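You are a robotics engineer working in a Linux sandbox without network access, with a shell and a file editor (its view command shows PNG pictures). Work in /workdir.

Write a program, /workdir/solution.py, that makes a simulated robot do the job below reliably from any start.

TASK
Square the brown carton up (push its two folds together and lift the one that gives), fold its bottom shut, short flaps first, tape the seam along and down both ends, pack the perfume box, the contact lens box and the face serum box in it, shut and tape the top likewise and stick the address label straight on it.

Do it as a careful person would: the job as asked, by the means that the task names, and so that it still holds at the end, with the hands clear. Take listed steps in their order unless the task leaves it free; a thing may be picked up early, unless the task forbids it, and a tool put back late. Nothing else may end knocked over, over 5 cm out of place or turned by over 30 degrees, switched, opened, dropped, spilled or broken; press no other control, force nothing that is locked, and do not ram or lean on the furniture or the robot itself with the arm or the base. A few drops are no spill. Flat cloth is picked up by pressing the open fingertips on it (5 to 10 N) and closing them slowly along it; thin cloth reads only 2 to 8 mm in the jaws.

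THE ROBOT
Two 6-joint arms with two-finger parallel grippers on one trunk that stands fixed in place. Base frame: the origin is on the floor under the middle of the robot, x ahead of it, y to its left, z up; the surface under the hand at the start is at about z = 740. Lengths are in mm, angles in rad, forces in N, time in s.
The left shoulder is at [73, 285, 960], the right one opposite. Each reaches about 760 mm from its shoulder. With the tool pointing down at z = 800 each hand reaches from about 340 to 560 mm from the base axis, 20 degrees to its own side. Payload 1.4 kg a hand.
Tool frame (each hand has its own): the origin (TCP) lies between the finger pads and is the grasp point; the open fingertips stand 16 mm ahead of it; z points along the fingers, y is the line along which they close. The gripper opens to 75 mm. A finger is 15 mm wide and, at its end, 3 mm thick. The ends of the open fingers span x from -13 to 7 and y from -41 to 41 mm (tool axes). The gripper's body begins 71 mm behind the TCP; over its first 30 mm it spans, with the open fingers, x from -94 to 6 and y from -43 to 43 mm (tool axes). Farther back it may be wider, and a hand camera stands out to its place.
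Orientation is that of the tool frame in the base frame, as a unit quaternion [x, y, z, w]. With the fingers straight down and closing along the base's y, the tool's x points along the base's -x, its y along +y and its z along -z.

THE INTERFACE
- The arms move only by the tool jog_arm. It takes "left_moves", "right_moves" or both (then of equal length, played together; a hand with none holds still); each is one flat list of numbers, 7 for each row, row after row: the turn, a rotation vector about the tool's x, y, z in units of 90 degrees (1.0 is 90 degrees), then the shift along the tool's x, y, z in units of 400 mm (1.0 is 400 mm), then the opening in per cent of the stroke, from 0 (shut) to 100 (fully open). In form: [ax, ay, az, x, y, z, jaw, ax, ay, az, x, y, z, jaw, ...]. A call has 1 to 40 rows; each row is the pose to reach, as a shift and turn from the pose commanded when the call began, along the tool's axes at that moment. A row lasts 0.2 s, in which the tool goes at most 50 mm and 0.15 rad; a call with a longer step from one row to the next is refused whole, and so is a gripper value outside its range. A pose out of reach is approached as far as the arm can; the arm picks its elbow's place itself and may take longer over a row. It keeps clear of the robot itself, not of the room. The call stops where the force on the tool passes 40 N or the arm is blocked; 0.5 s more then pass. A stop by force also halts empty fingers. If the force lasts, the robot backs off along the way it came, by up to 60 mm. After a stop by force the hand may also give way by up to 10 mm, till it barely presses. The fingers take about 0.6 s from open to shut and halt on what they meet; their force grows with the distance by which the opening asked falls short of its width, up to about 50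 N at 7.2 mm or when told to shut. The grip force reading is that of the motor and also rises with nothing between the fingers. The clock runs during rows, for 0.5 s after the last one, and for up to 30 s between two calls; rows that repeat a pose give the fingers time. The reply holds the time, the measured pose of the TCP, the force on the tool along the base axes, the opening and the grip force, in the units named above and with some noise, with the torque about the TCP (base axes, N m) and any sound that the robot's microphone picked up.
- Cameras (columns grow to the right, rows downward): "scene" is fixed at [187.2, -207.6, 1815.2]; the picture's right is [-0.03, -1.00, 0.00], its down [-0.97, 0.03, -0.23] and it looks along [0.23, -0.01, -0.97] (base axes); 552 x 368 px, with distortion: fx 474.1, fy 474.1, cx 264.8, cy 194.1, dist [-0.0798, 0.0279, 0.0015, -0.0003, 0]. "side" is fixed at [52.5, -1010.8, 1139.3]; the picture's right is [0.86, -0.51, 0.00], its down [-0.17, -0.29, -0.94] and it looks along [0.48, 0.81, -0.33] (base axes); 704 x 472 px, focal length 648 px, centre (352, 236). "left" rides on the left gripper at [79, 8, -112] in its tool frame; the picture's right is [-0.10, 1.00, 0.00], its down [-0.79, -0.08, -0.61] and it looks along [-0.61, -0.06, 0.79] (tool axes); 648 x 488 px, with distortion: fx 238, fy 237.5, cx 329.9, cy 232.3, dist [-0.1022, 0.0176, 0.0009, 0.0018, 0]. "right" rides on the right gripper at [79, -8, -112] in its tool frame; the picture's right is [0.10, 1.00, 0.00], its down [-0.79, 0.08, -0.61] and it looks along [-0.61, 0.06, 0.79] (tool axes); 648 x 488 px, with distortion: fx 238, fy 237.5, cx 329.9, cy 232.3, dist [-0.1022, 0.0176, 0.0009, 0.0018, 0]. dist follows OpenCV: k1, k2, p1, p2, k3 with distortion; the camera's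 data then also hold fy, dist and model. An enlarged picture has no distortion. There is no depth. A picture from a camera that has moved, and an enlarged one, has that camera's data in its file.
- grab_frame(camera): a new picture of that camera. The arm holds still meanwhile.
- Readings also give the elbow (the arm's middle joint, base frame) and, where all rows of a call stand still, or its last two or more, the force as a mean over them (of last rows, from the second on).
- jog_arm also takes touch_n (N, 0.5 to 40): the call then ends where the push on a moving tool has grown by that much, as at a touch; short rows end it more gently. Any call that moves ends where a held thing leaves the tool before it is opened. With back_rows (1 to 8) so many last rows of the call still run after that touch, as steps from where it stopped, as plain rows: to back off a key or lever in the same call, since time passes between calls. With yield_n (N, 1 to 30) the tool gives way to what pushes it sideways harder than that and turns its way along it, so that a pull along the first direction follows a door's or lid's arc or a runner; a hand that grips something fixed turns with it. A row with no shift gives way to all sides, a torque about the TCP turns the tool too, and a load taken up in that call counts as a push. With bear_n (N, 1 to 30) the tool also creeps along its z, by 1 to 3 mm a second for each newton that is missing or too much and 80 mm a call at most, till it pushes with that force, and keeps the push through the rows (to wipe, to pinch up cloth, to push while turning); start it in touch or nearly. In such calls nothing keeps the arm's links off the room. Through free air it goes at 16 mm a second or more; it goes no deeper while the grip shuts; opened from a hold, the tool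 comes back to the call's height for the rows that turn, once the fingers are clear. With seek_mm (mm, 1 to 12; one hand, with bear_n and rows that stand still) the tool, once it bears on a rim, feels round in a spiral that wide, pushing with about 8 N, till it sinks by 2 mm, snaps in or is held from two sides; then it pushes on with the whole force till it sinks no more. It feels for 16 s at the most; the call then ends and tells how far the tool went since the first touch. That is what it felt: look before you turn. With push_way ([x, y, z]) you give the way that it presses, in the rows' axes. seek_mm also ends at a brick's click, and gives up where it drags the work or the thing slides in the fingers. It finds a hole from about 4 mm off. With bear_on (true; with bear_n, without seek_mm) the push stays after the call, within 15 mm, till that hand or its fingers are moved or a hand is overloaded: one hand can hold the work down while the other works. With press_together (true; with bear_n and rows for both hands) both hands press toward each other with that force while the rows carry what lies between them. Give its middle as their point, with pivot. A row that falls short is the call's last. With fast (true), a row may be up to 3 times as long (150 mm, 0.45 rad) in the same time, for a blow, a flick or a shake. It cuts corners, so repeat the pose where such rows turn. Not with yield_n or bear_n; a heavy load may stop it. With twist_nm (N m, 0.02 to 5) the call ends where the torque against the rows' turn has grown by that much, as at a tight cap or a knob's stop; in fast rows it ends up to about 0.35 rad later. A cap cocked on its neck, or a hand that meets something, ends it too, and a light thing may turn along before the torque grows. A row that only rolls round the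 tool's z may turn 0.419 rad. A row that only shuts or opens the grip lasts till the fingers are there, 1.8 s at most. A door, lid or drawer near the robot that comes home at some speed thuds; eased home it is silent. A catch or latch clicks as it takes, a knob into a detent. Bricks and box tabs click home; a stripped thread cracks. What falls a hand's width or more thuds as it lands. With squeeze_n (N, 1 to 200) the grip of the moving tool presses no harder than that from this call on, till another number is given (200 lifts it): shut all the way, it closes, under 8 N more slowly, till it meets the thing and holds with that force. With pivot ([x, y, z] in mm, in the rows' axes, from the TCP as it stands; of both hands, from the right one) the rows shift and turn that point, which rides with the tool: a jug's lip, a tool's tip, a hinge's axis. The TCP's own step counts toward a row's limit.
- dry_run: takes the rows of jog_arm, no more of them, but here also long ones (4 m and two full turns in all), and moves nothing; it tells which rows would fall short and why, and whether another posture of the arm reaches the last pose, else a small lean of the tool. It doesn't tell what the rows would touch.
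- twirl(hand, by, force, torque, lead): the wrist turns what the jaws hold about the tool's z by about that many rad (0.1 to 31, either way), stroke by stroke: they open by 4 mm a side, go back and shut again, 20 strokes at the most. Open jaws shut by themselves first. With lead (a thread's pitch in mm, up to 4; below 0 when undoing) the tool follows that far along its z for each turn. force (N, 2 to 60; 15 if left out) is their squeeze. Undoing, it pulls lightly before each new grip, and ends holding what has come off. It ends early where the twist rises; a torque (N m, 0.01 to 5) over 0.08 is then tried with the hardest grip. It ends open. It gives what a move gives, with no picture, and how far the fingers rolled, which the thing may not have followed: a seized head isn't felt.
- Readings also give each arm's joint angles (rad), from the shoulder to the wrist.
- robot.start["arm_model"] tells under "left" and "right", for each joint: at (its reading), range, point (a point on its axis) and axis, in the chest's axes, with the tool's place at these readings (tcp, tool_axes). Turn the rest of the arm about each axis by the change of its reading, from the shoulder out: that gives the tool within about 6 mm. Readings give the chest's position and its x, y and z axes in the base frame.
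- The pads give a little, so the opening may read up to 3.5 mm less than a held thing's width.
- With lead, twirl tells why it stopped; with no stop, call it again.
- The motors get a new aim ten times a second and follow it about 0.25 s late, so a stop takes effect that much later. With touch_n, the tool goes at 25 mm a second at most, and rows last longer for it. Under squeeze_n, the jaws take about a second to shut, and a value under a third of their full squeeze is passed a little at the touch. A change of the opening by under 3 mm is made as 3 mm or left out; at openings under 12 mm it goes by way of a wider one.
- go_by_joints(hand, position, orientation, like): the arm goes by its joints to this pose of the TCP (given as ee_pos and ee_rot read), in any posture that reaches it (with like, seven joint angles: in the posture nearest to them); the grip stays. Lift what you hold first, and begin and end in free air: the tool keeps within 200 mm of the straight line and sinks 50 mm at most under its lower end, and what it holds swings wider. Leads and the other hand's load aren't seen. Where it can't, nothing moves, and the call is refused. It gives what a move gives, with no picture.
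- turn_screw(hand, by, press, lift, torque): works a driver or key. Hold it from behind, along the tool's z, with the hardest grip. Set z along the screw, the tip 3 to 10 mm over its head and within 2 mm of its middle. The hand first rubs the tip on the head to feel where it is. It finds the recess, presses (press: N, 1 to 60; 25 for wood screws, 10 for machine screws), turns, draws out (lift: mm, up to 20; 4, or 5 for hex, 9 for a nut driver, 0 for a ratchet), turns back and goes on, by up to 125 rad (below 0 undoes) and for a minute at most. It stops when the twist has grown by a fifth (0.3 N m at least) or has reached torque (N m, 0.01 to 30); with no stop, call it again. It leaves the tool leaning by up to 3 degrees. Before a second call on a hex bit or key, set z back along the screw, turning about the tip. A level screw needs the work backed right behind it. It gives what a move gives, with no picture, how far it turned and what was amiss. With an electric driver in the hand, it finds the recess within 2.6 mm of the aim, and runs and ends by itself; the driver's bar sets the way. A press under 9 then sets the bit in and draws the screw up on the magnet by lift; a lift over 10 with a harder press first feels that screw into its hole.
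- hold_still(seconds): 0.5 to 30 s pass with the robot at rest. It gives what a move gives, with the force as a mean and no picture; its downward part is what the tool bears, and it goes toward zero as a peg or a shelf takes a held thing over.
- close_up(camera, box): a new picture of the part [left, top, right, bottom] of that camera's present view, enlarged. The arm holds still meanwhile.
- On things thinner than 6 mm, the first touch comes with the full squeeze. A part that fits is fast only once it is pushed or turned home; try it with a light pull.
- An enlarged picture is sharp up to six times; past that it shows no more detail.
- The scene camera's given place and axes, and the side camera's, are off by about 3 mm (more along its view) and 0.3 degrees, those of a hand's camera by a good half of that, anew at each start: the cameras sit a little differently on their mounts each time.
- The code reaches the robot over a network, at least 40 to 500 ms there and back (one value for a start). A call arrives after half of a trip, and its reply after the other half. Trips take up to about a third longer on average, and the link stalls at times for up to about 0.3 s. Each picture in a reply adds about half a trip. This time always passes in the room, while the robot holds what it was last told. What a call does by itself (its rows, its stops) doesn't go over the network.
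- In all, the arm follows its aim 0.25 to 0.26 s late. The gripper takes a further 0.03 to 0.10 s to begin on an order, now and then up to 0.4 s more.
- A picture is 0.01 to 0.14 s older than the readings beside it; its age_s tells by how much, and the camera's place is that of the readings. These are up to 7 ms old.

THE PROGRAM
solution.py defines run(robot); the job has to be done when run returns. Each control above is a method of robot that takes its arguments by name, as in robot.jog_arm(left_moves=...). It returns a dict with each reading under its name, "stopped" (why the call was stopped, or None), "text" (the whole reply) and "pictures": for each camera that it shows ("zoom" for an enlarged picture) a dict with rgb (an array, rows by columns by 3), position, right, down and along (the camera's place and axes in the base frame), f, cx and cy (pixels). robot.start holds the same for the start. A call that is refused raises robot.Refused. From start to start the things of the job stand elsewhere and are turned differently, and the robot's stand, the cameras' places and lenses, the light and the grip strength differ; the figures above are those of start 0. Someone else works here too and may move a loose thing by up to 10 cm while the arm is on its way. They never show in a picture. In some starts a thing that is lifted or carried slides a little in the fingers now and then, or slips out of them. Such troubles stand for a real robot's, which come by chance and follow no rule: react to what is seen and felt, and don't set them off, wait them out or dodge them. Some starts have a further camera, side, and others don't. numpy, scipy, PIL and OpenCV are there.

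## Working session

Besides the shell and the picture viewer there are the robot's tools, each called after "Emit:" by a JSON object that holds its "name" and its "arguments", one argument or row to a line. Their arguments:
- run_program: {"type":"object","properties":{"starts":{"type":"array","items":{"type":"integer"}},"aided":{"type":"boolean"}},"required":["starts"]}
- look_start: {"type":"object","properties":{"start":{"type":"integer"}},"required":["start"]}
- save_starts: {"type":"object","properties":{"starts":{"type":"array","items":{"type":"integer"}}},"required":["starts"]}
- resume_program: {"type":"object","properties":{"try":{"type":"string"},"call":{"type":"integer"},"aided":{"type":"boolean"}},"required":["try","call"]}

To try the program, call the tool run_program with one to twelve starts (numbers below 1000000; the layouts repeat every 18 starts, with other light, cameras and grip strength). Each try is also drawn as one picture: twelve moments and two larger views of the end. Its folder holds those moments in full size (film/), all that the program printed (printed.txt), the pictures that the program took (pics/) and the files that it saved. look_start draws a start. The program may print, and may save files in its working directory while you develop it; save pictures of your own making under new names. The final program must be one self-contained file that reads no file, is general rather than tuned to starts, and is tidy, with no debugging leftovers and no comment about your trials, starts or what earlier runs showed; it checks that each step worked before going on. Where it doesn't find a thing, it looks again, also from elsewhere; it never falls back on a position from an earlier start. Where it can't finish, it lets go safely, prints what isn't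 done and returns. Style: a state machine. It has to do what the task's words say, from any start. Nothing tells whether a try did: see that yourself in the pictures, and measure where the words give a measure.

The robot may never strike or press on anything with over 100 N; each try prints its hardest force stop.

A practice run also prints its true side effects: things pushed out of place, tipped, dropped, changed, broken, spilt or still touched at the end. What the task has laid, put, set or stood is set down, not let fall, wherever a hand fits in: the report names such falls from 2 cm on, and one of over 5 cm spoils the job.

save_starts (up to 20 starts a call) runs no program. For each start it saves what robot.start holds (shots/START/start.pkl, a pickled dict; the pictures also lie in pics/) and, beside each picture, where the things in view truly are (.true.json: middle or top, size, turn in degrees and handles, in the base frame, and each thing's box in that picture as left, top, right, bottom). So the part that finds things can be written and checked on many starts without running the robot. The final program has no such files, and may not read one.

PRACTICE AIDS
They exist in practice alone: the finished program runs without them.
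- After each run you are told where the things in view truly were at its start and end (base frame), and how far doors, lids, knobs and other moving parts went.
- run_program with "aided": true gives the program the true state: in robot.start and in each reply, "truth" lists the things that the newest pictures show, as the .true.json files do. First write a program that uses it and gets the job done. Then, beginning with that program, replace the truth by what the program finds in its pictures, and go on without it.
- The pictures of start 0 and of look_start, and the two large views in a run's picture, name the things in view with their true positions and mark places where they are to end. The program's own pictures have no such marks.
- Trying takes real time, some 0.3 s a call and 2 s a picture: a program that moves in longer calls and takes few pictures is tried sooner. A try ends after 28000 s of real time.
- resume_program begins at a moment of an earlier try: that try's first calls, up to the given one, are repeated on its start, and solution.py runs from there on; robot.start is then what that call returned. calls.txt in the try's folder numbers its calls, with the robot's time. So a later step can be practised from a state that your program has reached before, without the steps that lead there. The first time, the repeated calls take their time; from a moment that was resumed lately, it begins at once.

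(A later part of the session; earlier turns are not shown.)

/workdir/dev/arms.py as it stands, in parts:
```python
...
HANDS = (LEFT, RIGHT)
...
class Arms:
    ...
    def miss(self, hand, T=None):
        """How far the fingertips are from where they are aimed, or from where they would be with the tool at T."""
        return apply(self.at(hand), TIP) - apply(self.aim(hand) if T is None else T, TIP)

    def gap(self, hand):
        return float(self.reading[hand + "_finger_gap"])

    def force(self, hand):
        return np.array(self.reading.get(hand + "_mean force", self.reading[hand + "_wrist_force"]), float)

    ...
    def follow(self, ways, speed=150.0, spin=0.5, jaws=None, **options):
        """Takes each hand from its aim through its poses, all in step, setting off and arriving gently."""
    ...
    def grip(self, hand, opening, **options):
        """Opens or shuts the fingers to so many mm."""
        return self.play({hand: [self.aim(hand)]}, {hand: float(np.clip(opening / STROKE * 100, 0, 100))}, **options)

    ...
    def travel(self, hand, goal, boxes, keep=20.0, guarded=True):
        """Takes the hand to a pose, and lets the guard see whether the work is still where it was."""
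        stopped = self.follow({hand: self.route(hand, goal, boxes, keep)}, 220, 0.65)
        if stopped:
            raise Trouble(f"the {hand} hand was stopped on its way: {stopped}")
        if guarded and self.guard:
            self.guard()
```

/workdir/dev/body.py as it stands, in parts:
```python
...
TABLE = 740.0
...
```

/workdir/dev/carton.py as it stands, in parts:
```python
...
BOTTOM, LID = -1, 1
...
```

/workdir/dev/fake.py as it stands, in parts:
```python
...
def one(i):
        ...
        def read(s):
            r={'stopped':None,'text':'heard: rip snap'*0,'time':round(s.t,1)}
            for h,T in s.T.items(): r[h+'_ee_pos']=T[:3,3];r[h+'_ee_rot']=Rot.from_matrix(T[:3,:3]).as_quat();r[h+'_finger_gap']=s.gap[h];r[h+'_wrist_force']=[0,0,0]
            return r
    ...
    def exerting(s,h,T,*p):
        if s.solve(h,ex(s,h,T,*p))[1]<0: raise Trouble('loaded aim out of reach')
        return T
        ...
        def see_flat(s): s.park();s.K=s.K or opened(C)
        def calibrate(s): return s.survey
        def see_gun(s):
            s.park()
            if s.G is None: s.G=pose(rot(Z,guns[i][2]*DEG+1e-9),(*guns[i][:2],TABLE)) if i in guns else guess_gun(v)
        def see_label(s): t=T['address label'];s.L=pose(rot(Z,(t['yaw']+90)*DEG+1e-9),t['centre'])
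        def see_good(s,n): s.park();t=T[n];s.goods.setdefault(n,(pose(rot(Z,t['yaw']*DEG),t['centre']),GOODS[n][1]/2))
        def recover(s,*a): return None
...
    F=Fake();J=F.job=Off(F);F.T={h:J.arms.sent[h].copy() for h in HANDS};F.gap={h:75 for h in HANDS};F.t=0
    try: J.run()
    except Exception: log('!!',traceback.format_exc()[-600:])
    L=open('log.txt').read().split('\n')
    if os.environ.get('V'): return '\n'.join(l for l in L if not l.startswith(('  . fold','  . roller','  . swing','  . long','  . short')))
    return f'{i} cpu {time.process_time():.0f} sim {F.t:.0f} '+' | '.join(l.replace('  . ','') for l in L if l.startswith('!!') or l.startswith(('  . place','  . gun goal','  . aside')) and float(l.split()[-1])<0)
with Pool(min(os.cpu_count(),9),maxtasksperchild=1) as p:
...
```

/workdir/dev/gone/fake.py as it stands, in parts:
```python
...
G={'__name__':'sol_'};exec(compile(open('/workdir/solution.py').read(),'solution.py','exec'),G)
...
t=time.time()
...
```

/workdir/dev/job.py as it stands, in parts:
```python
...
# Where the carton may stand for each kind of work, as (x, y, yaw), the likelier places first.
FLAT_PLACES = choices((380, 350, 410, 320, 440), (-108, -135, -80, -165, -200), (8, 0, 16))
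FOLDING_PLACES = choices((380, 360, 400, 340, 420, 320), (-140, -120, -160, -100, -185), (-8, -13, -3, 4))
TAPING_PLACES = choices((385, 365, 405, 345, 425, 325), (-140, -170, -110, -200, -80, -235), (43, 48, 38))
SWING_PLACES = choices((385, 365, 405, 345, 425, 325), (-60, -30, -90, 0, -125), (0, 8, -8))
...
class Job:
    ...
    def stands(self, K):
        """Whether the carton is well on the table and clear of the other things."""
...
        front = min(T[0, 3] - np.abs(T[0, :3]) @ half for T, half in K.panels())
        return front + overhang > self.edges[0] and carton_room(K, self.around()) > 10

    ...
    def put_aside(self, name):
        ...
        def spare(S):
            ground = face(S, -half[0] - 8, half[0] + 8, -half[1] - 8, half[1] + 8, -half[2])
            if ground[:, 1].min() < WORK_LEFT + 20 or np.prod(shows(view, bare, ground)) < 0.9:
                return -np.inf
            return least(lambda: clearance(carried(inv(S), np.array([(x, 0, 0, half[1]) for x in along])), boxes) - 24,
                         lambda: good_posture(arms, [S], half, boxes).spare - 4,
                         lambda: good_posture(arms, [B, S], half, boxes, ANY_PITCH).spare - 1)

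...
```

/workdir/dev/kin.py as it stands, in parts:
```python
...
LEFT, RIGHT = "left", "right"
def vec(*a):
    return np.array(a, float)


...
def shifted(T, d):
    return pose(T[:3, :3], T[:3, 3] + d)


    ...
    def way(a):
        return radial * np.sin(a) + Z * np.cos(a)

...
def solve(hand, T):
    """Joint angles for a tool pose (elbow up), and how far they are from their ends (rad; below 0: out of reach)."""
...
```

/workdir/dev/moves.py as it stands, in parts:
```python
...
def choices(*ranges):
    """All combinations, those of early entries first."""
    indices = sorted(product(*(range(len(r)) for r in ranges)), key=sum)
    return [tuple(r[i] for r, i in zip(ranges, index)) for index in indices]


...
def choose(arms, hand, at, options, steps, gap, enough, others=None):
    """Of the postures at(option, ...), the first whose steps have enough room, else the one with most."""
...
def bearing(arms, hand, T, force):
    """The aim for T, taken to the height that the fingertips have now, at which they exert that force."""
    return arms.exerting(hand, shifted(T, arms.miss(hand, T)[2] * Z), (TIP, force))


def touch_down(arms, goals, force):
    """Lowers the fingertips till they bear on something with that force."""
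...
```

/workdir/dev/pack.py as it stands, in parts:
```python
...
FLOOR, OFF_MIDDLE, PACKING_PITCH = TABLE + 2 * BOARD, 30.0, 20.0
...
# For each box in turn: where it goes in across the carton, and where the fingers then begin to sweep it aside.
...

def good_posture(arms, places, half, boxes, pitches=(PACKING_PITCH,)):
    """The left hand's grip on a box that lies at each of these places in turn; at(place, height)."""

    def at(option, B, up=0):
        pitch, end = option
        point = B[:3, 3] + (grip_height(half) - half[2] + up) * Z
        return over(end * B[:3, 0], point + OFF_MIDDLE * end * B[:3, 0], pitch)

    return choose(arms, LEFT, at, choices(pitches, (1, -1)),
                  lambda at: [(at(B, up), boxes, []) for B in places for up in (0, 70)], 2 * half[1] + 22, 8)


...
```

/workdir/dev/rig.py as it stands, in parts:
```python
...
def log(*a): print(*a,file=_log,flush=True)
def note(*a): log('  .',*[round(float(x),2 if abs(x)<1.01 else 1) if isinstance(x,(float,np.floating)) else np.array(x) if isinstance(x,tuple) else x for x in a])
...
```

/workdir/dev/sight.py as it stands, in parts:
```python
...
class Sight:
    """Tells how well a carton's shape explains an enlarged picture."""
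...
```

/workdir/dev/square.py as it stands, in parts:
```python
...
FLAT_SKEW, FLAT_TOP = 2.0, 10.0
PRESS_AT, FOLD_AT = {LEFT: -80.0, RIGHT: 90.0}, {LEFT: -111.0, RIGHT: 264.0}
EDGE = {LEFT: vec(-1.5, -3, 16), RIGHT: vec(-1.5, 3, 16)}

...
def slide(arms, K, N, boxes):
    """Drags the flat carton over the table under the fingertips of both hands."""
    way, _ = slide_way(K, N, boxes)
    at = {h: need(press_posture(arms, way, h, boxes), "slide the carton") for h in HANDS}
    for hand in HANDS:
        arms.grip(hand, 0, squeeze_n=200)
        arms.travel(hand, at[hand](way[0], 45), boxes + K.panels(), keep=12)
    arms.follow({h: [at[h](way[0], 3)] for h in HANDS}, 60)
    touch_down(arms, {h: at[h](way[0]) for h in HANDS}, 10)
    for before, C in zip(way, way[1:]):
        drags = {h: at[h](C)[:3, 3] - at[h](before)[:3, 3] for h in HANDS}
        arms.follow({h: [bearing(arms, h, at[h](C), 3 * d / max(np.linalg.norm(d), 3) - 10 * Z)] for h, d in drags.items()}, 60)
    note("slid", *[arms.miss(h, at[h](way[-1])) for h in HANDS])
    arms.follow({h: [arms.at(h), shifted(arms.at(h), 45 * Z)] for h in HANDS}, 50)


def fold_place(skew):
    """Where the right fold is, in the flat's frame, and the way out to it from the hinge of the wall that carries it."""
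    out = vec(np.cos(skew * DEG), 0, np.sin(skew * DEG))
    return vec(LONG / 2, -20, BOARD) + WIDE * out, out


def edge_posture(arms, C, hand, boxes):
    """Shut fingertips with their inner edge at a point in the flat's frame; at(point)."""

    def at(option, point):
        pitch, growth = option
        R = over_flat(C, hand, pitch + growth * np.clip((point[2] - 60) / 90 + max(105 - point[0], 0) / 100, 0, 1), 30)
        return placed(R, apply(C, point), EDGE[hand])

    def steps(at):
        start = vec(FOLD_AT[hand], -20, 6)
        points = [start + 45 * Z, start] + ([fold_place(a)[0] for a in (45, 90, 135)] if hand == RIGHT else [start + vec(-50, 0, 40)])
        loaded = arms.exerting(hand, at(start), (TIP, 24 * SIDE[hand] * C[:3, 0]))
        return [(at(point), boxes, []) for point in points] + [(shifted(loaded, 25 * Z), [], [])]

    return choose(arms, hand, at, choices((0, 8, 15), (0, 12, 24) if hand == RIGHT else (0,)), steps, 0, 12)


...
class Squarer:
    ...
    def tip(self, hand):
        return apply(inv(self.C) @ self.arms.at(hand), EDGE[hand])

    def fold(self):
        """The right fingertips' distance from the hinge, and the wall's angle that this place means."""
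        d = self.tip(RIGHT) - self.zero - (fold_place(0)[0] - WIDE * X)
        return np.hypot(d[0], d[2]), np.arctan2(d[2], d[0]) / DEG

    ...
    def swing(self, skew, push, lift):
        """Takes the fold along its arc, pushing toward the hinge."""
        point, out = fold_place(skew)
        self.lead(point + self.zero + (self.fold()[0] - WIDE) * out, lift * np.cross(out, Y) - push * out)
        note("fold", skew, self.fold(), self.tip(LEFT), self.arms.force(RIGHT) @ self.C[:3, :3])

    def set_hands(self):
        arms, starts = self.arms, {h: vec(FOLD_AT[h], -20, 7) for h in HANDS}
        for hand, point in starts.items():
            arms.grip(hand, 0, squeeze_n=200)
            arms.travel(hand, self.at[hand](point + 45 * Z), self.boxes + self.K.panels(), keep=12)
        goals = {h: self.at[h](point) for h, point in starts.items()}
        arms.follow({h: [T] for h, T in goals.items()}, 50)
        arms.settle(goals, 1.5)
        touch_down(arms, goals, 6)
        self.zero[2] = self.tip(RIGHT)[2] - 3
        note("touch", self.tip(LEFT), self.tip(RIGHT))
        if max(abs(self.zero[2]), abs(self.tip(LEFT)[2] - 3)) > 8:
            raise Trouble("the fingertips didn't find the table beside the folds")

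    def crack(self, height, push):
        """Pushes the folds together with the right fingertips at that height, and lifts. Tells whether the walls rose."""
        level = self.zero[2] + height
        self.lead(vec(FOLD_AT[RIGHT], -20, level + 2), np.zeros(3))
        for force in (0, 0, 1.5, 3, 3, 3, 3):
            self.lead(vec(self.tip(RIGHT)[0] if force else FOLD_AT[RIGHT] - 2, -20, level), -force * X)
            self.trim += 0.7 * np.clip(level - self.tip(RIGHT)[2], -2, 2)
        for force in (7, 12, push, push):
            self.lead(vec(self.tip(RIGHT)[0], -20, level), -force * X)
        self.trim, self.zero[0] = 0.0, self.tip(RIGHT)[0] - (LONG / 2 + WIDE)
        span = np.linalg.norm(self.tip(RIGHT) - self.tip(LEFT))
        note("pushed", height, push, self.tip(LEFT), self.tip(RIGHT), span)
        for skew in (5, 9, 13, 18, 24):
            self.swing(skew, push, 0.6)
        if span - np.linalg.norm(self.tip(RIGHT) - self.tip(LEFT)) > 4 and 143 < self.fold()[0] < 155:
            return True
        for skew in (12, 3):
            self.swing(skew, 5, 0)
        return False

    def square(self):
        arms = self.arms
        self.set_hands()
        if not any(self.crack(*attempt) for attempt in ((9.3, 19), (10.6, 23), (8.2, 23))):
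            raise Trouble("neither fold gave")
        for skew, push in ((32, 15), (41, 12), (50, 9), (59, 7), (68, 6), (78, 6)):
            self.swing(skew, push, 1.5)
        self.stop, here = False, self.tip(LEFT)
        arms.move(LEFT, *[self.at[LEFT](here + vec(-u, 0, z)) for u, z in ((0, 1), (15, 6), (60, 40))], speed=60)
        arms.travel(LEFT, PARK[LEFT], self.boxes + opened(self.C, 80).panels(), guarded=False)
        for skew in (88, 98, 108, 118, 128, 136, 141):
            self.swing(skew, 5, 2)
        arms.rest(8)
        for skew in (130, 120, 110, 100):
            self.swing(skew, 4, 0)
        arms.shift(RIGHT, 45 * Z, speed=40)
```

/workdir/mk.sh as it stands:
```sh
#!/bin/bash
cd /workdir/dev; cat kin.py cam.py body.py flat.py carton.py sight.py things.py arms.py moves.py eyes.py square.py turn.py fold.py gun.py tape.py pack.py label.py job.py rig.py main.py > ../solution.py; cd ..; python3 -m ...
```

```bash
cd /workdir; python3 - <<'E'
p='/workdir/dev/fake.py';s=open(p).read()
s=s.replace("""        if s.solve(h,ex(s,h,T,*p))[1]<0""","""        f=sys._getframe()
        while f:
            if f.f_code.co_name=='choose' or f.f_code.co_name.endswith('_spare'): return ex(s,h,T,*p)
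            f=f.f_back
        if s.solve(h,ex(s,h,T,*p))[1]<0""")
open(p,'w').write(s)
E
export OMP_NUM_THREADS=1; V=1 timeout 550 python3 dev/fake.py 8 | cut -c1-170 | tail -n +20 | grep -v "pinch\|gripped\|good "
```

```text
fold_longs n=145 t=317 cpu=7
  . place 365 -140 S yaw 38 skew 90 [45 87 45 87] 6
  . gun [ 461. -492.] 1
  . grip [0. 0. 0. 0. 0. 0.]
  . flat [-0.  0.  0.] [-0. -0. -0.]
  . pin [-0.  0.  2.] [-0.  0.  0.] [0. 0. 0.]
check_tape n=212 t=452 cpu=8
  . tape 0 1.0 1.0
turn_over n=218 t=473 cpu=8
turn_over n=235 t=515 cpu=9
  . place 370 -80 U yaw -30 skew 90 [0 0 0 0] 6.9
  . in [-0. -0.  0.] 0.0
  . inside ['face serum box']
pack n=277 t=599 cpu=10
  . in [-0. -0.  0.] 0.0
  . inside ['face serum box', 'contact lens box']
pack n=294 t=634 cpu=10
  . in [-0.  0.  0.] 0.0
  . inside ['face serum box', 'contact lens box', 'perfume box']
pack n=305 t=663 cpu=10
fold_shorts n=306 t=668 cpu=10
  . place 380 -140 U yaw -13 skew 90 [0 0 0 0] 6.5
  . splayed [0. 0. 0.] [-0.  0.  0.]
fold_shorts n=341 t=755 cpu=11
fold_shorts n=358 t=803 cpu=11
fold_longs n=378 t=843 cpu=11
fold_longs n=398 t=885 cpu=11
  . place 365 -140 U yaw 38 skew 90 [45 87 45 87] 4.0
  . gun [ 461. -492.] 1
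  . grip [0. 0. 0. 0. 0. 0.]
  . flat [ 0.  0. -0.] [-0. -0. -0.]
  . pin [-0.  0.  2.] [-0.  0.  0.] [-0. -0. -0.]
check_tape n=465 t=1021 cpu=12
  . tape 0 1.0 1.0
peel_label n=471 t=1042 cpu=13
  . label 0.0
stick_label n=478 t=1054 cpu=13
tidy n=501 t=1099 cpu=13
END 1098.6 putting the tape gun back
```

```bash
cd /workdir; export OMP_NUM_THREADS=1; timeout 570 python3 dev/fake.py 2>&1 | cut -c1-420
```

```text
0 cpu 7 sim 228 place 320 -108 L yaw 8 skew 2 [0 0 0 0] -14.2 | place 320 -108 L yaw 8 skew 2 [0 0 0 0] -14.2 | place 320 -108 L yaw 8 skew 2 [0 0 0 0] -14.2 | place 320 -108 L yaw 8 skew 2 [0 0 0 0] -14.2 | place 320 -108 L yaw 8 skew 2 [0 0 0 0] -14.2 | !! lay_ready I didn't manage to slide the carton ['attempt'] 117
1 cpu 9 sim 397 place None -inf | !! tape no room for the carton ['bring', 'place'] 182
2 cpu 12 sim 1209 
3 cpu 6 sim 347 place None -inf | !! tape no room for the carton ['bring', 'place'] 162
4 cpu 17 sim 1170 
5 cpu 1 sim 28 !! lay_ready no room to slide the carton ['slide', 'need'] 12
6 cpu 17 sim 1171 
7 cpu 17 sim 1211 
8 cpu 12 sim 1099 
9 cpu 9 sim 195 place 320 -108 L yaw 8 skew 2 [0 0 0 0] -14.2 | place 320 -108 L yaw 8 skew 2 [0 0 0 0] -14.2 | place 320 -108 L yaw 8 skew 2 [0 0 0 0] -14.2 | place 320 -108 L yaw 8 skew 2 [0 0 0 0] -14.2 | place 320 -108 L yaw 8 skew 2 [0 0 0 0] -14.2 | !! lay_ready I didn't manage to slide the carton ['attempt'] 107
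10 cpu 24 sim 1207 place 350 -108 L yaw 8 skew 2 [0 0 0 0] -1.6 | place 350 -108 L yaw 8 skew 2 [0 0 0 0] -1.6
11 cpu 17 sim 657 aside contact lens box [385. 170.] -4.7 | !! pack no room to take the contact lens box ['put_aside', 'take', 'need'] 305
12 cpu 7 sim 399 place None -inf | !! tape no room for the carton ['bring', 'place'] 182
13 cpu 10 sim 1161 
14 cpu 19 sim 1230 
15 cpu 20 sim 1224 
16 cpu 11 sim 1163 
17 cpu 20 sim 229 aside perfume box [495. 215.] -9.0 | place 380 -200 L yaw 16 skew 2 [0 0 0 0] -8.7 | place 380 -200 L yaw 16 skew 2 [0 0 0 0] -8.7 | place 380 -200 L yaw 16 skew 2 [0 0 0 0] -8.7 | place 380 -200 L yaw 16 skew 2 [0 0 0 0] -8.7 | place 380 -200 L yaw 16 skew 2 [0 0 0 0] -8.7 | !! lay_ready I didn't manage to slide the carton ['attempt'] 117
```

Emit:
{"name": "run_program", "arguments": {
  "starts": [2,8,10],
  "aided": true
}}

```text
start 2: the program ran to its end; ended at 540 s after 415 calls; force stops 0; side effects: none; picture: runs/070_start2/film.png
truly, at the start (base frame, mm): brown carton middle [487.0, -170.0, 742.0], turned -74.0 degrees; perfume box middle [297.0, -29.0, 758.0], turned -116.0 degrees; brown carton inside top [445.0, -182.0, 818.0], turned -74.0 degrees; contact lens box middle [491.0, 220.0, 753.0], turned -151.0 degrees; face serum box middle [327.0, 208.0, 757.0], turned 24.0 degrees; address label middle [548.0, 67.0, 815.0], turned -116.0 degrees; brown carton left bottom flap middle [397.0, -164.0, 748.0], turned to 0.0 degrees (shut 90.0, open 0.0); brown carton front bottom flap middle [402.0, -194.0, 742.0], turned to 0.0 degrees (shut 90.0, open 0.0); brown carton left wall middle [479.0, -141.0, 748.0], turned to 2.0 degrees (shut 90.0, open 0.0); brown carton back bottom flap middle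 [444.0, -339.0, 751.0], turned to 0.0 degrees (shut 90.0, open 0.0); brown carton right bottom flap middle [456.0, -366.0, 744.0], turned to -0.0 degrees (shut 90.0, open 0.0); brown carton back wall middle [529.0, -314.0, 751.0], turned to 178.0 degrees (shut 90.0, open 0.0); brown carton left top flap middle [561.0, -117.0, 748.0], turned to 0.0 degrees (shut 90.0, open 0.0); brown carton right wall middle [537.0, -343.0, 744.0], turned to 2.0 degrees (shut 90.0, open 0.0); brown carton front top flap middle [573.0, -145.0, 742.0], turned to 0.0 degrees (shut 90.0, open 0.0); brown carton back top flap middle [614.0, -289.0, 751.0], turned to 0.0 degrees (shut 90.0, open 0.0)
truly, at the end (base frame, mm): brown carton middle [355.0, 75.0, 742.0], turned -83.0 degrees; perfume box middle [335.0, 293.0, 758.0], turned -179.0 degrees; brown carton inside top [311.0, 70.0, 818.0], turned -83.0 degrees; contact lens box middle [491.0, 230.0, 753.0], turned -161.0 degrees; face serum box middle [327.0, 208.0, 757.0], turned 24.0 degrees; address label middle [548.0, 67.0, 815.0], turned -116.0 degrees; red tape gun middle [461.0, -547.0, 769.0], turned 25.0 degrees
truly, parts that move: brown carton left bottom flap turns from 90 (shut) to 0 (open) degrees: 0 at the start, 0 to 0.1 on the way, 0.1 at the end; brown carton front bottom flap turns from 90 (shut) to 0 (open) degrees: 0 at the start, 0 to 0.2 on the way, 0.1 at the end; brown carton left wall turns from 90 (shut) to 0 (open) degrees: 2 at the start, 2 to 70.3 on the way, 16.3 at the end; brown carton back bottom flap turns from 90 (shut) to 0 (open) degrees: 0 at the start, 0 to 0.1 on the way, 0.1 at the end; brown carton right bottom flap turns from 90 (shut) to 0 (open) degrees: -0 at the start, -0 to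 -0 on the way, -0 at the end; brown carton back wall turns from 90 (shut) to 0 (open) degrees: 178 at the start, 109.7 to 178 on the way, 163.7 at the end; brown carton left top flap turns from 90 (shut) to 0 (open) degrees: 0 at the start, 0 to 0 on the way, 0 at the end; brown carton right wall turns from 90 (shut) to 0 (open) degrees: 2 at the start, 2 to 70.3 on the way, 16.3 at the end
square: neither fold gave
square: neither fold gave
stand_up: no room for the carton
stand_up: no room for the carton
stand_up: no room for the carton
stand_up: no room for the carton
stand_up: no room for the carton
stand_up: I didn't manage to stand the carton up
Not done: taping the bottom, packing the face serum box, packing the contact lens box, packing the perfume box, taping the top, the label

start 8: the program ran to its end; ended at 413 s after 312 calls; force stops 0; side effects: none; picture: runs/070_start8/film.png
truly, at the start (base frame, mm): brown carton middle [340.0, -108.0, 742.0], turned -79.0 degrees; perfume box middle [357.0, 194.0, 758.0], turned 119.0 degrees; brown carton inside top [296.0, -117.0, 818.0], turned -79.0 degrees; contact lens box middle [272.0, 184.0, 753.0], turned 95.0 degrees; face serum box middle [526.0, 264.0, 757.0], turned -100.0 degrees; address label middle [535.0, 101.0, 815.0], turned -118.0 degrees; brown carton left wall middle [334.0, -79.0, 748.0], turned to 2.0 degrees (shut 90.0, open 0.0); brown carton left bottom flap middle [251.0, -96.0, 748.0], turned to 0.0 degrees (shut 90.0, open 0.0); brown carton front bottom flap middle [253.0, -126.0, 742.0], turned to 0.0 degrees (shut 90.0, open 0.0); brown carton left top flap middle [417.0, -62.0, 748.0], turned to 0.0 degrees (shut 90.0, open 0.0); brown carton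 back wall middle [370.0, -255.0, 751.0], turned to 178.0 degrees (shut 90.0, open 0.0); brown carton front top flap middle [427.0, -91.0, 742.0], turned to 0.0 degrees (shut 90.0, open 0.0); brown carton back bottom flap middle [283.0, -273.0, 751.0], turned to 0.0 degrees (shut 90.0, open 0.0); brown carton right wall middle [376.0, -285.0, 744.0], turned to 2.0 degrees (shut 90.0, open 0.0); brown carton right bottom flap middle [293.0, -302.0, 744.0], turned to -0.0 degrees (shut 90.0, open 0.0); brown carton back top flap middle [457.0, -238.0, 751.0], turned to 0.0 degrees (shut 90.0, open 0.0)
truly, at the end (base frame, mm): brown carton middle [309.0, 174.0, 742.0], turned -83.0 degrees; perfume box middle [356.0, 331.0, 758.0], turned 94.0 degrees; brown carton inside top [265.0, 168.0, 818.0], turned -83.0 degrees; contact lens box middle [251.0, 322.0, 753.0], turned 97.0 degrees; face serum box middle [526.0, 264.0, 757.0], turned -100.0 degrees; address label middle [535.0, 101.0, 815.0], turned -118.0 degrees; red tape gun middle [450.0, -498.0, 769.0], turned 32.0 degrees; brown carton left bottom flap middle [220.0, 201.0, 777.0], turned to 0.0 degrees (shut 90.0, open 0.0)
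truly, parts that move: brown carton left wall turns from 90 (shut) to 0 (open) degrees: 2 at the start, 2 to 71.3 on the way, 25.1 at the end; brown carton left bottom flap turns from 90 (shut) to 0 (open) degrees: 0 at the start, 0 to 0 on the way, 0 at the end; brown carton front bottom flap turns from 90 (shut) to 0 (open) degrees: 0 at the start, 0 to 0.3 on the way, 0.3 at the end; brown carton left top flap turns from 90 (shut) to 0 (open) degrees: 0 at the start, 0 to 0.1 on the way, 0.1 at the end; brown carton back wall turns from 90 (shut) to 0 (open) degrees: 178 at the start, 108.7 to 178 on the way, 154.9 at the end; brown carton front top flap turns from 90 (shut) to 0 (open) degrees: 0 at the start, 0 to 1.2 on the way, 1.2 at the end; brown carton back bottom flap turns from 90 (shut) to 0 (open) degrees: 0 at the start, 0 to 0 on the way, 0 at the end; brown carton right wall turns from 90 (shut) to 0 (open) degrees: 2 at the start, 2 to 71.3 on the way, 25.1 at the end
square: neither fold gave
stand_up: no room for the carton
stand_up: no room for the carton
stand_up: no room for the carton
stand_up: no room for the carton
stand_up: no room for the carton
stand_up: I didn't manage to stand the carton up
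Not done: taping the bottom, packing the face serum box, packing the contact lens box, packing the perfume box, taping the top, the label

start 10: the program ran to its end; ended at 358 s after 205 calls; force stops 0; side effects: none; picture: runs/070_start10/film.png
truly, at the start (base frame, mm): brown carton middle [390.0, -74.0, 742.0], turned -124.0 degrees; perfume box middle [240.0, 118.0, 758.0], turned 168.0 degrees; brown carton inside top [353.0, -49.0, 818.0], turned -124.0 degrees; contact lens box middle [336.0, 159.0, 753.0], turned -84.0 degrees; face serum box middle [448.0, 312.0, 757.0], turned 167.0 degrees; address label middle [482.0, 176.0, 815.0], turned -94.0 degrees; brown carton front bottom flap middle [316.0, -24.0, 742.0], turned to 0.0 degrees (shut 90.0, open 0.0); brown carton back wall middle [305.0, -198.0, 751.0], turned to 178.0 degrees (shut 90.0, open 0.0); brown carton back bottom flap middle [232.0, -147.0, 751.0], turned to 0.0 degrees (shut 90.0, open 0.0); brown carton left bottom flap middle [336.0, -1.0, 748.0], turned to 0.0 degrees (shut 90.0, open 0.0); brown carton left wall middle [407.0, -49.0, 748.0], turned to 2.0 degrees (shut 90.0, open 0.0); brown carton right bottom flap middle [218.0, -174.0, 744.0], turned to -0.0 degrees (shut 90.0, open 0.0); brown carton right wall middle [288.0, -223.0, 744.0], turned to 2.0 degrees (shut 90.0, open 0.0); brown carton front top flap middle [463.0, -124.0, 742.0], turned to 0.0 degrees (shut 90.0, open 0.0); brown carton left top flap middle [477.0, -97.0, 748.0], turned to 0.0 degrees (shut 90.0, open 0.0); brown carton back top flap middle [378.0, -248.0, 751.0], turned to 0.0 degrees (shut 90.0, open 0.0)
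truly, at the end (base frame, mm): perfume box middle [276.0, 257.0, 758.0], turned 61.0 degrees; brown carton inside top [292.0, -46.0, 818.0], turned -93.0 degrees; contact lens box middle [336.0, 159.0, 753.0], turned -84.0 degrees; face serum box middle [448.0, 312.0, 757.0], turned 167.0 degrees; address label middle [482.0, 176.0, 815.0], turned -94.0 degrees; red tape gun middle [378.0, -478.0, 769.0], turned 25.0 degrees; brown carton right bottom flap middle [241.0, -223.0, 744.0], turned to -0.0 degrees (shut 90.0, open 0.0)
truly, parts that move: brown carton front bottom flap turns from 90 (shut) to 0 (open) degrees: 0 at the start, 0 to 0 on the way, 0 at the end; brown carton back wall turns from 90 (shut) to 0 (open) degrees: 178 at the start, 178 to 178 on the way, 178 at the end; brown carton back bottom flap turns from 90 (shut) to 0 (open) degrees: 0 at the start, 0 to 0 on the way, 0 at the end; brown carton left bottom flap turns from 90 (shut) to 0 (open) degrees: 0 at the start, 0 to 0.2 on the way, 0.2 at the end; brown carton left wall turns from 90 (shut) to 0 (open) degrees: 2 at the start, 2 to 2 on the way, 2 at the end; brown carton right bottom flap turns from 90 (shut) to 0 (open) degrees: -0 at the start, -0 to -0 on the way, -0 at the end; brown carton right wall turns from 90 (shut) to 0 (open) degrees: 2 at the start, 2 to 2 on the way, 2 at the end; brown carton front top flap turns from 90 (shut) to 0 (open) degrees: 0 at the start, 0 to 0 on the way, 0 at the end
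lay_ready: I didn't manage to slide the carton
Not done: taping the bottom, packing the face serum box, packing the contact lens box, packing the perfume box, taping the top, the label
```

```bash
cd /workdir; grep -v "^lay_ready\|place" runs/070_start8/log.txt | cut -c1-150 | head -62; echo; grep -v "place" runs/070_start10/log.txt | cut -c1-150 | tail -22
```

```text
find_flat n=0 t=0 cpu=0
  . flat [ 342.5 -108.2] 11.6 0.85
calibrate n=4 t=7 cpu=1
  . flat [ 342.4 -108.3] 11.6 0.84
  . calibrated left 7 [1.2 1.6 1.5 1.6 1.2 2.3 1.5] 0.09
calibrate n=21 t=33 cpu=2
  . flat [ 342.4 -108.2] 11.6 0.84
  . calibrated right 7 [2.3 1.5 1.6 1.6 1.6 2.9 1.6] 0.05
calibrate n=38 t=66 cpu=4
clear_table n=49 t=66 cpu=6
  . gun goal 10.0 [0. 0.] 6
  . gun [ 466.6 -492.6] 0.69
  . flat [ 342.4 -108.2] 11.6 0.84
  . slid [-0.8 -3.8 -4.7] [ -3.7 -11.4   4.1]
  . flat [336.1 -50.4] 7.5 0.86
  . slid [-2.4 -3.5 -3.8] [ -4.4 -13.6   4.4]
  . flat [336.2 -48. ] 7.4 0.83
square n=114 t=162 cpu=12
  . touch [-116.8  -21.2    0.1] [266.8 -18.7   3.8]
  . pushed 9.3 19 [-115.3  -21.     2.7] [232.6 -20.4  11.4] 348.0
  . fold 5 [150.8   4.3] [-115.3  -21.1    2.6] [15.8 -0.1 -2.3]
  . fold 9 [151.4   8.1] [-115.3  -21.1    2.6] [15.8  3.  -2.7]
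  . fold 13 [151.7  11.6] [-115.4  -21.3    2.7] [14.1  0.6 -2.5]
  . fold 18 [151.9  16.7] [-115.5  -21.4    2.4] [16.   1.8 -1.3]
  . fold 24 [152.1  22.2] [-115.9  -21.3    2. ] [13.9  2.9  0.5]
  . fold 12 [153.9  11.7] [-117.9  -21.9    0.8] [ 2.4 -4.   3.7]
  . fold 3 [154.1   3.1] [-118.   -21.9    0.9] [ 2.7 -0.3  2.7]
  . pushed 10.6 23 [-114.6  -21.3    2.6] [231.5 -20.    9.8] 346.1
  . fold 5 [151.6   3.9] [-114.5  -21.3    2.5] [19.2  3.7 -3.5]
  . fold 9 [152.1   8. ] [-114.5  -21.4    2.5] [17.8  2.3 -2. ]
  . fold 13 [152.   12.1] [-114.6  -21.3    2.7] [17.7  2.6 -0.3]
  . fold 18 [152.2  16.4] [-114.9  -21.2    2.5] [17.5  0.6 -0.3]
  . fold 24 [152.3  22.4] [-114.9  -21.1    2.5] [19.5  3.1  2.3]
  . fold 12 [155.3  11.8] [-117.8  -21.9    0.9] [ 2.6 -1.4  1.6]
  . fold 3 [155.3   3.5] [-118.2  -21.8    0.8] [ 1.3 -1.4  2.1]
  . pushed 8.2 23 [-115.1  -21.2    2.7] [231.1 -20.5   7. ] 346.2
  . fold 5 [150.7   4.3] [-115.3  -21.3    2.7] [19.8  1.9 -0.8]
  . fold 9 [151.3   7.7] [-115.4  -21.4    2.8] [17.   0.1 -1. ]
  . fold 13 [151.1  12.1] [-115.4  -21.2    2.5] [19.3  2.3  1. ]
  . fold 18 [151.3  16.3] [-115.6  -21.2    2.6] [17.2 -0.3  0.4]
  . fold 24 [151.6  21.8] [-115.9  -21.3    2.2] [17.   4.2  1.1]
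  . fold 12 [154.4  11.5] [-118.4  -22.     1. ] [ 1.2 -5.4  1.5]
  . fold 3 [154.5   3.4] [-118.6  -22.     0.9] [ 0.9 -2.8  1.7]
!! square neither fold gave ['square'] 182
  . TROUBLE square neither fold gave
  . flat [338.3 -24.3] 7.7 0.93
clear_table n=198 t=252 cpu=14
  . flat [338.3 -24.3] 7.7 0.92
square n=200 t=252 cpu=16
  . touch [-114.9  -21.9   -0. ] [266.6 -18.9   3.6]
  . pushed 9.3 19 [-112.4  -21.1    2.2] [232.5 -18.6   7.2] 344.9
  . fold 5 [150.3   4. ] [-112.4  -21.1    2.2] [16.2  0.5 -1.7]
  . fold 9 [150.    8.1] [-112.4  -21.1    2.2] [12.4 -1.3 -0.2]
  . fold 13 [149.6  12.3] [-112.4  -21.1    2.2] [15.   1.6  0.5]
  . fold 18 [149.2  17.3] [-112.6  -21.1    2. ] [14.1  2.   1.2]
  . fold 24 [148.5  23. ] [-112.6  -21.2    1.9] [15.4  0.1  2.3]
  . fold 32 [148.7  30.9] [-113.2  -21.3    1.6] [9.6 5.4 0.9]
  . fold 41 [148.1  39.5] [-113.9  -21.6    1. ] [ 5.9  0.9 -0.2]
  . fold 50 [146.   48.8] [-114.7  -21.4    1.2] [ 3.5  2.5 -2.2]
  . fold 59 [144.6  58. ] [-115.   -21.4    1.1] [ 3.3  1.6 -1.2]
  . fold 68 [142.9  66.7] [-115.6  -21.3    0.6] [ 2.8  0.6 -1.3]
  . fold 78 [139.5  76. ] [-115.7  -21.3    0.3] [2.9 5.7 0.4]

  . gun goal 26.0 [  0. -54.] 6
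  . gun [ 374.1 -424.3] 0.64
lay_ready n=81 t=130 cpu=7
  . flat [390.3 -70.4] -34.3 0.62
  . slid [ 8.  -2.9 -2.3] [2.7 1.6 1.8]
lay_ready n=102 t=170 cpu=15
  . flat [339.7 -47.4] -5.7 0.8
  . slid [13.1 -3.  -3.5] [-18.8 -12.    2.7]
lay_ready n=125 t=214 cpu=23
  . flat [338.7 -46.2] -4.6 0.8
  . slid [11.5 -2.3 -3.2] [-18.7 -12.1   2.3]
lay_ready n=149 t=258 cpu=31
  . flat [338.5 -45.5] -4.1 0.81
  . slid [10.8 -1.6 -3.3] [-13.3  -8.4   2.6]
lay_ready n=173 t=302 cpu=39
  . flat [338.4 -45.3] -3.7 0.84
  . slid [10.  -1.  -3.9] [-18.2 -11.4   2.3]
lay_ready n=197 t=346 cpu=48
  . flat [338.3 -45.1] -3.5 0.88
!! lay_ready I didn't manage to slide the carton ['attempt'] 201
  . TROUBLE lay_ready I didn't manage to slide the carton
END 354.5 taping the bottom, packing the face serum box, packing the contact lens box, packing the perfume box, taping the top, the label
```

```bash
cd /workdir; cat > sub.py <<'E'
def sub(f,*pairs):
    p='/workdir/dev/'+f;s=open(p).read()
    for a,b in zip(pairs[::2],pairs[1::2]):
        assert a in s,(f,a);s=s.replace(a,b)
    open(p,'w').write(s)
def between(f,a,b,new):
    p='/workdir/dev/'+f;s=open(p).read();i=s.index(a);j=s.index(b,i) if b else len(s)
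    open(p,'w').write(s[:i]+new+s[j:])
E
python3 - <<'E'
from sub import *
sub('job.py','(-108, -135, -80, -165, -200), (8, 0, 16)','(-183, -210, -155, -240, -125, -275), (8, 0, 16)',
 'TAPING_PLACES = choices((385, 365, 405, 345, 425, 325)','TAPING_PLACES = choices((385, 365, 405, 345, 425, 445, 325, 465)',
 'overhang = 60 if K.lying else 20 if K.upper == LID else -8','overhang = 60 if K.lying else 25 if K.upper == LID or abs(K.yaw) > 30 else -8',
 'good_posture(arms, [B, S], half, boxes, ANY_PITCH)','good_posture(arms, [B, S], half, boxes, ANY_GRIP)')
sub('pack.py','OVER_CARTON, ANY_PITCH = TABLE + 225, (PACKING_PITCH, 10, 0, -10, 30)','''OVER_CARTON = TABLE + 225
# Grips on a box, as (pitch, distance from its middle, end toward the camera, roll).
PACKING_GRIP = [(PACKING_PITCH, OFF_MIDDLE, end, 0) for end in (1, -1)]
ANY_GRIP = choices((10, 20, -5, -20), (0, OFF_MIDDLE, -OFF_MIDDLE), (1, -1), (0, 12, -12))''',
 'boxes, pitches=(PACKING_PITCH,))','boxes, grips=PACKING_GRIP)','pitch, end = option','pitch, off, end, roll = option','point + OFF_MIDDLE * end * B[:3, 0], pitch)','point + off * end * B[:3, 0], pitch, roll)',
 '''choose(arms, LEFT, at, choices(pitches, (1, -1)),
                  lambda at:''','''choose(arms, LEFT, at, grips,
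                  lambda at:''')
between('square.py','    touch_down(arms, {h: at[h](way[0])','def fold_place','''    touch_down(arms, {h: at[h](way[0]) for h in HANDS}, 8)
    drags = {h: np.zeros(3) for h in HANDS}
    for C in way[1:] + way[-1:] * 3:
        lags = {h: -arms.miss(h, at[h](C)) * (1, 1, 0) for h in HANDS}
        for hand, lag in lags.items():
            drags[hand] = 0.5 * drags[hand] + 0.4 * lag
            drags[hand] *= min(1, 6 / (np.linalg.norm(drags[hand]) + 1e-6))
        arms.follow({h: [bearing(arms, h, at[h](C), drags[h] - 8 * Z)] for h in HANDS}, 60)
    note("slid", *[arms.miss(h, at[h](way[-1])) for h in HANDS])
    arms.follow({h: [arms.at(h), shifted(arms.at(h), 45 * Z)] for h in HANDS}, 50)


''')
sub('square.py','''PRESS_AT, FOLD_AT = {LEFT: -80.0, RIGHT: 90.0}, {LEFT: -111.0, RIGHT: 264.0}
EDGE = {LEFT: vec(-1.5, -3, 16), RIGHT: vec(-1.5, 3, 16)}''','''PRESS_AT, FOLD_AT = {LEFT: -80.0, RIGHT: 90.0}, {LEFT: -109.0, RIGHT: 264.0}
# The left fingers are shut. The right ones are a little open: the outer one pushes and the inner one stays over the fold.
FOLD_GAP = {LEFT: 0.0, RIGHT: 20.0}
EDGE = {LEFT: vec(-1.5, -3, 16), RIGHT: vec(-1.5, -FOLD_GAP[RIGHT] / 2, 16)}''',
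 'Shut fingertips with their inner edge at a point','A fingertip with its inner edge at a point','steps, 0, 12)','steps, FOLD_GAP[hand], 12)',
 '''            arms.grip(hand, 0, squeeze_n=200)
            arms.travel(hand, self.at''','''            arms.grip(hand, FOLD_GAP[hand], squeeze_n=200)
            arms.travel(hand, self.at''','self.zero[2] = self.tip(RIGHT)[2] - 3','self.zero[2] = self.tip(RIGHT)[2] - 1.5',
 '''        for skew in (5, 9, 13, 18, 24):
            self.swing(skew, push, 0.6)
        if span - np.linalg.norm(self.tip(RIGHT) - self.tip(LEFT)) > 4 and 143 < self.fold()[0] < 155:
            return True
        for skew in (12, 3):''','''        for skew in (5, 9, 14, 20, 27, 35):
            self.swing(skew, push, 0.6)
        if 135 < self.fold()[0] < 157:
            return True
        for skew in (24, 12, 3):''','''        span = np.linalg.norm(self.tip(RIGHT) - self.tip(LEFT))
''','',', self.tip(RIGHT), span)',', self.tip(RIGHT), self.arms.gap(RIGHT))','((32, 15), (41, 12), (50, 9)','((42, 14), (50, 10)',
 'self.tip(LEFT), self.arms.force(RIGHT) @ self.C[:3, :3])','self.tip(RIGHT), self.arms.force(RIGHT) @ self.C[:3, :3], walls(self.arms))')
open('dev/rig.py','a').write('''def walls(a):
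    r=a.robot
    if not r.truth: return
    r.grab_frame(camera='scene');T={t['name']:t for t in r.truth}
    return [round(t['now'] if 'back' not in k else 180-t['now']) for k,t in T.items() if k.endswith('wall')][:1],[t['centre'][2] for k,t in T.items() if k=='brown carton' or k.startswith('brown carton front')][:1]
''')
E
cat >> dev/lab.py <<'E'
E
python3 - <<'E'
p='/workdir/dev/fake.py';s=open(p).read()
s=s.replace("    Sight.view=v\n","""    Sight.view=v
    nd=G['need']
    def need_(p,what,least=0.):
        if p.spare<least: log('!! need',what,round(p.spare),p.at and p.at.args)
        return nd(p,what,least)
    G['need']=need_
""")
open(p,'w').write(s)
E
./mk.sh; export OMP_NUM_THREADS=1; timeout 570 python3 dev/fake.py 0 1 3 5 9 10 11 12 17 2>&1 | cut -c1-330
```

```text
0 cpu 13 sim 240 place 320 -183 L yaw 8 skew 2 [0 0 0 0] -14.2 | place 320 -183 L yaw 8 skew 2 [0 0 0 0] -14.2 | place 320 -183 L yaw 8 skew 2 [0 0 0 0] -14.2 | place 320 -183 L yaw 8 skew 2 [0 0 0 0] -14.2 | place 320 -183 L yaw 8 skew 2 [0 0 0 0] -14.2 | !! lay_ready I didn't manage to slide the carton ['attempt'] 132
1 cpu 13 sim 504 !! tape the carton didn't get to its place ['bring'] 237
3 cpu 11 sim 458 !! tape the carton didn't get to its place ['bring'] 217
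5 cpu 2 sim 28 !! need slide the carton -18 ((20, 18, 35),) | !! lay_ready no room to slide the carton ['slide', 'need_', 'need'] 12
9 cpu 18 sim 206 place 320 -183 L yaw 8 skew 2 [0 0 0 0] -14.2 | place 320 -183 L yaw 8 skew 2 [0 0 0 0] -14.2 | place 320 -183 L yaw 8 skew 2 [0 0 0 0] -14.2 | place 320 -183 L yaw 8 skew 2 [0 0 0 0] -14.2 | place 320 -183 L yaw 8 skew 2 [0 0 0 0] -14.2 | !! lay_ready I didn't manage to slide the carton ['attempt'] 122
10 cpu 24 sim 1181 
11 cpu 17 sim 1182 
12 cpu 15 sim 1182 
17 cpu 34 sim 242 aside perfume box [495. 215.] -9.0 | place 380 -210 L yaw 16 skew 2 [0 0 0 0] -8.2 | place 380 -210 L yaw 16 skew 2 [0 0 0 0] -8.2 | place 380 -210 L yaw 16 skew 2 [0 0 0 0] -8.2 | place 380 -210 L yaw 16 skew 2 [0 0 0 0] -8.2 | place 380 -210 L yaw 16 skew 2 [0 0 0 0] -8.2 | !! lay_ready I didn't manage to sli
```

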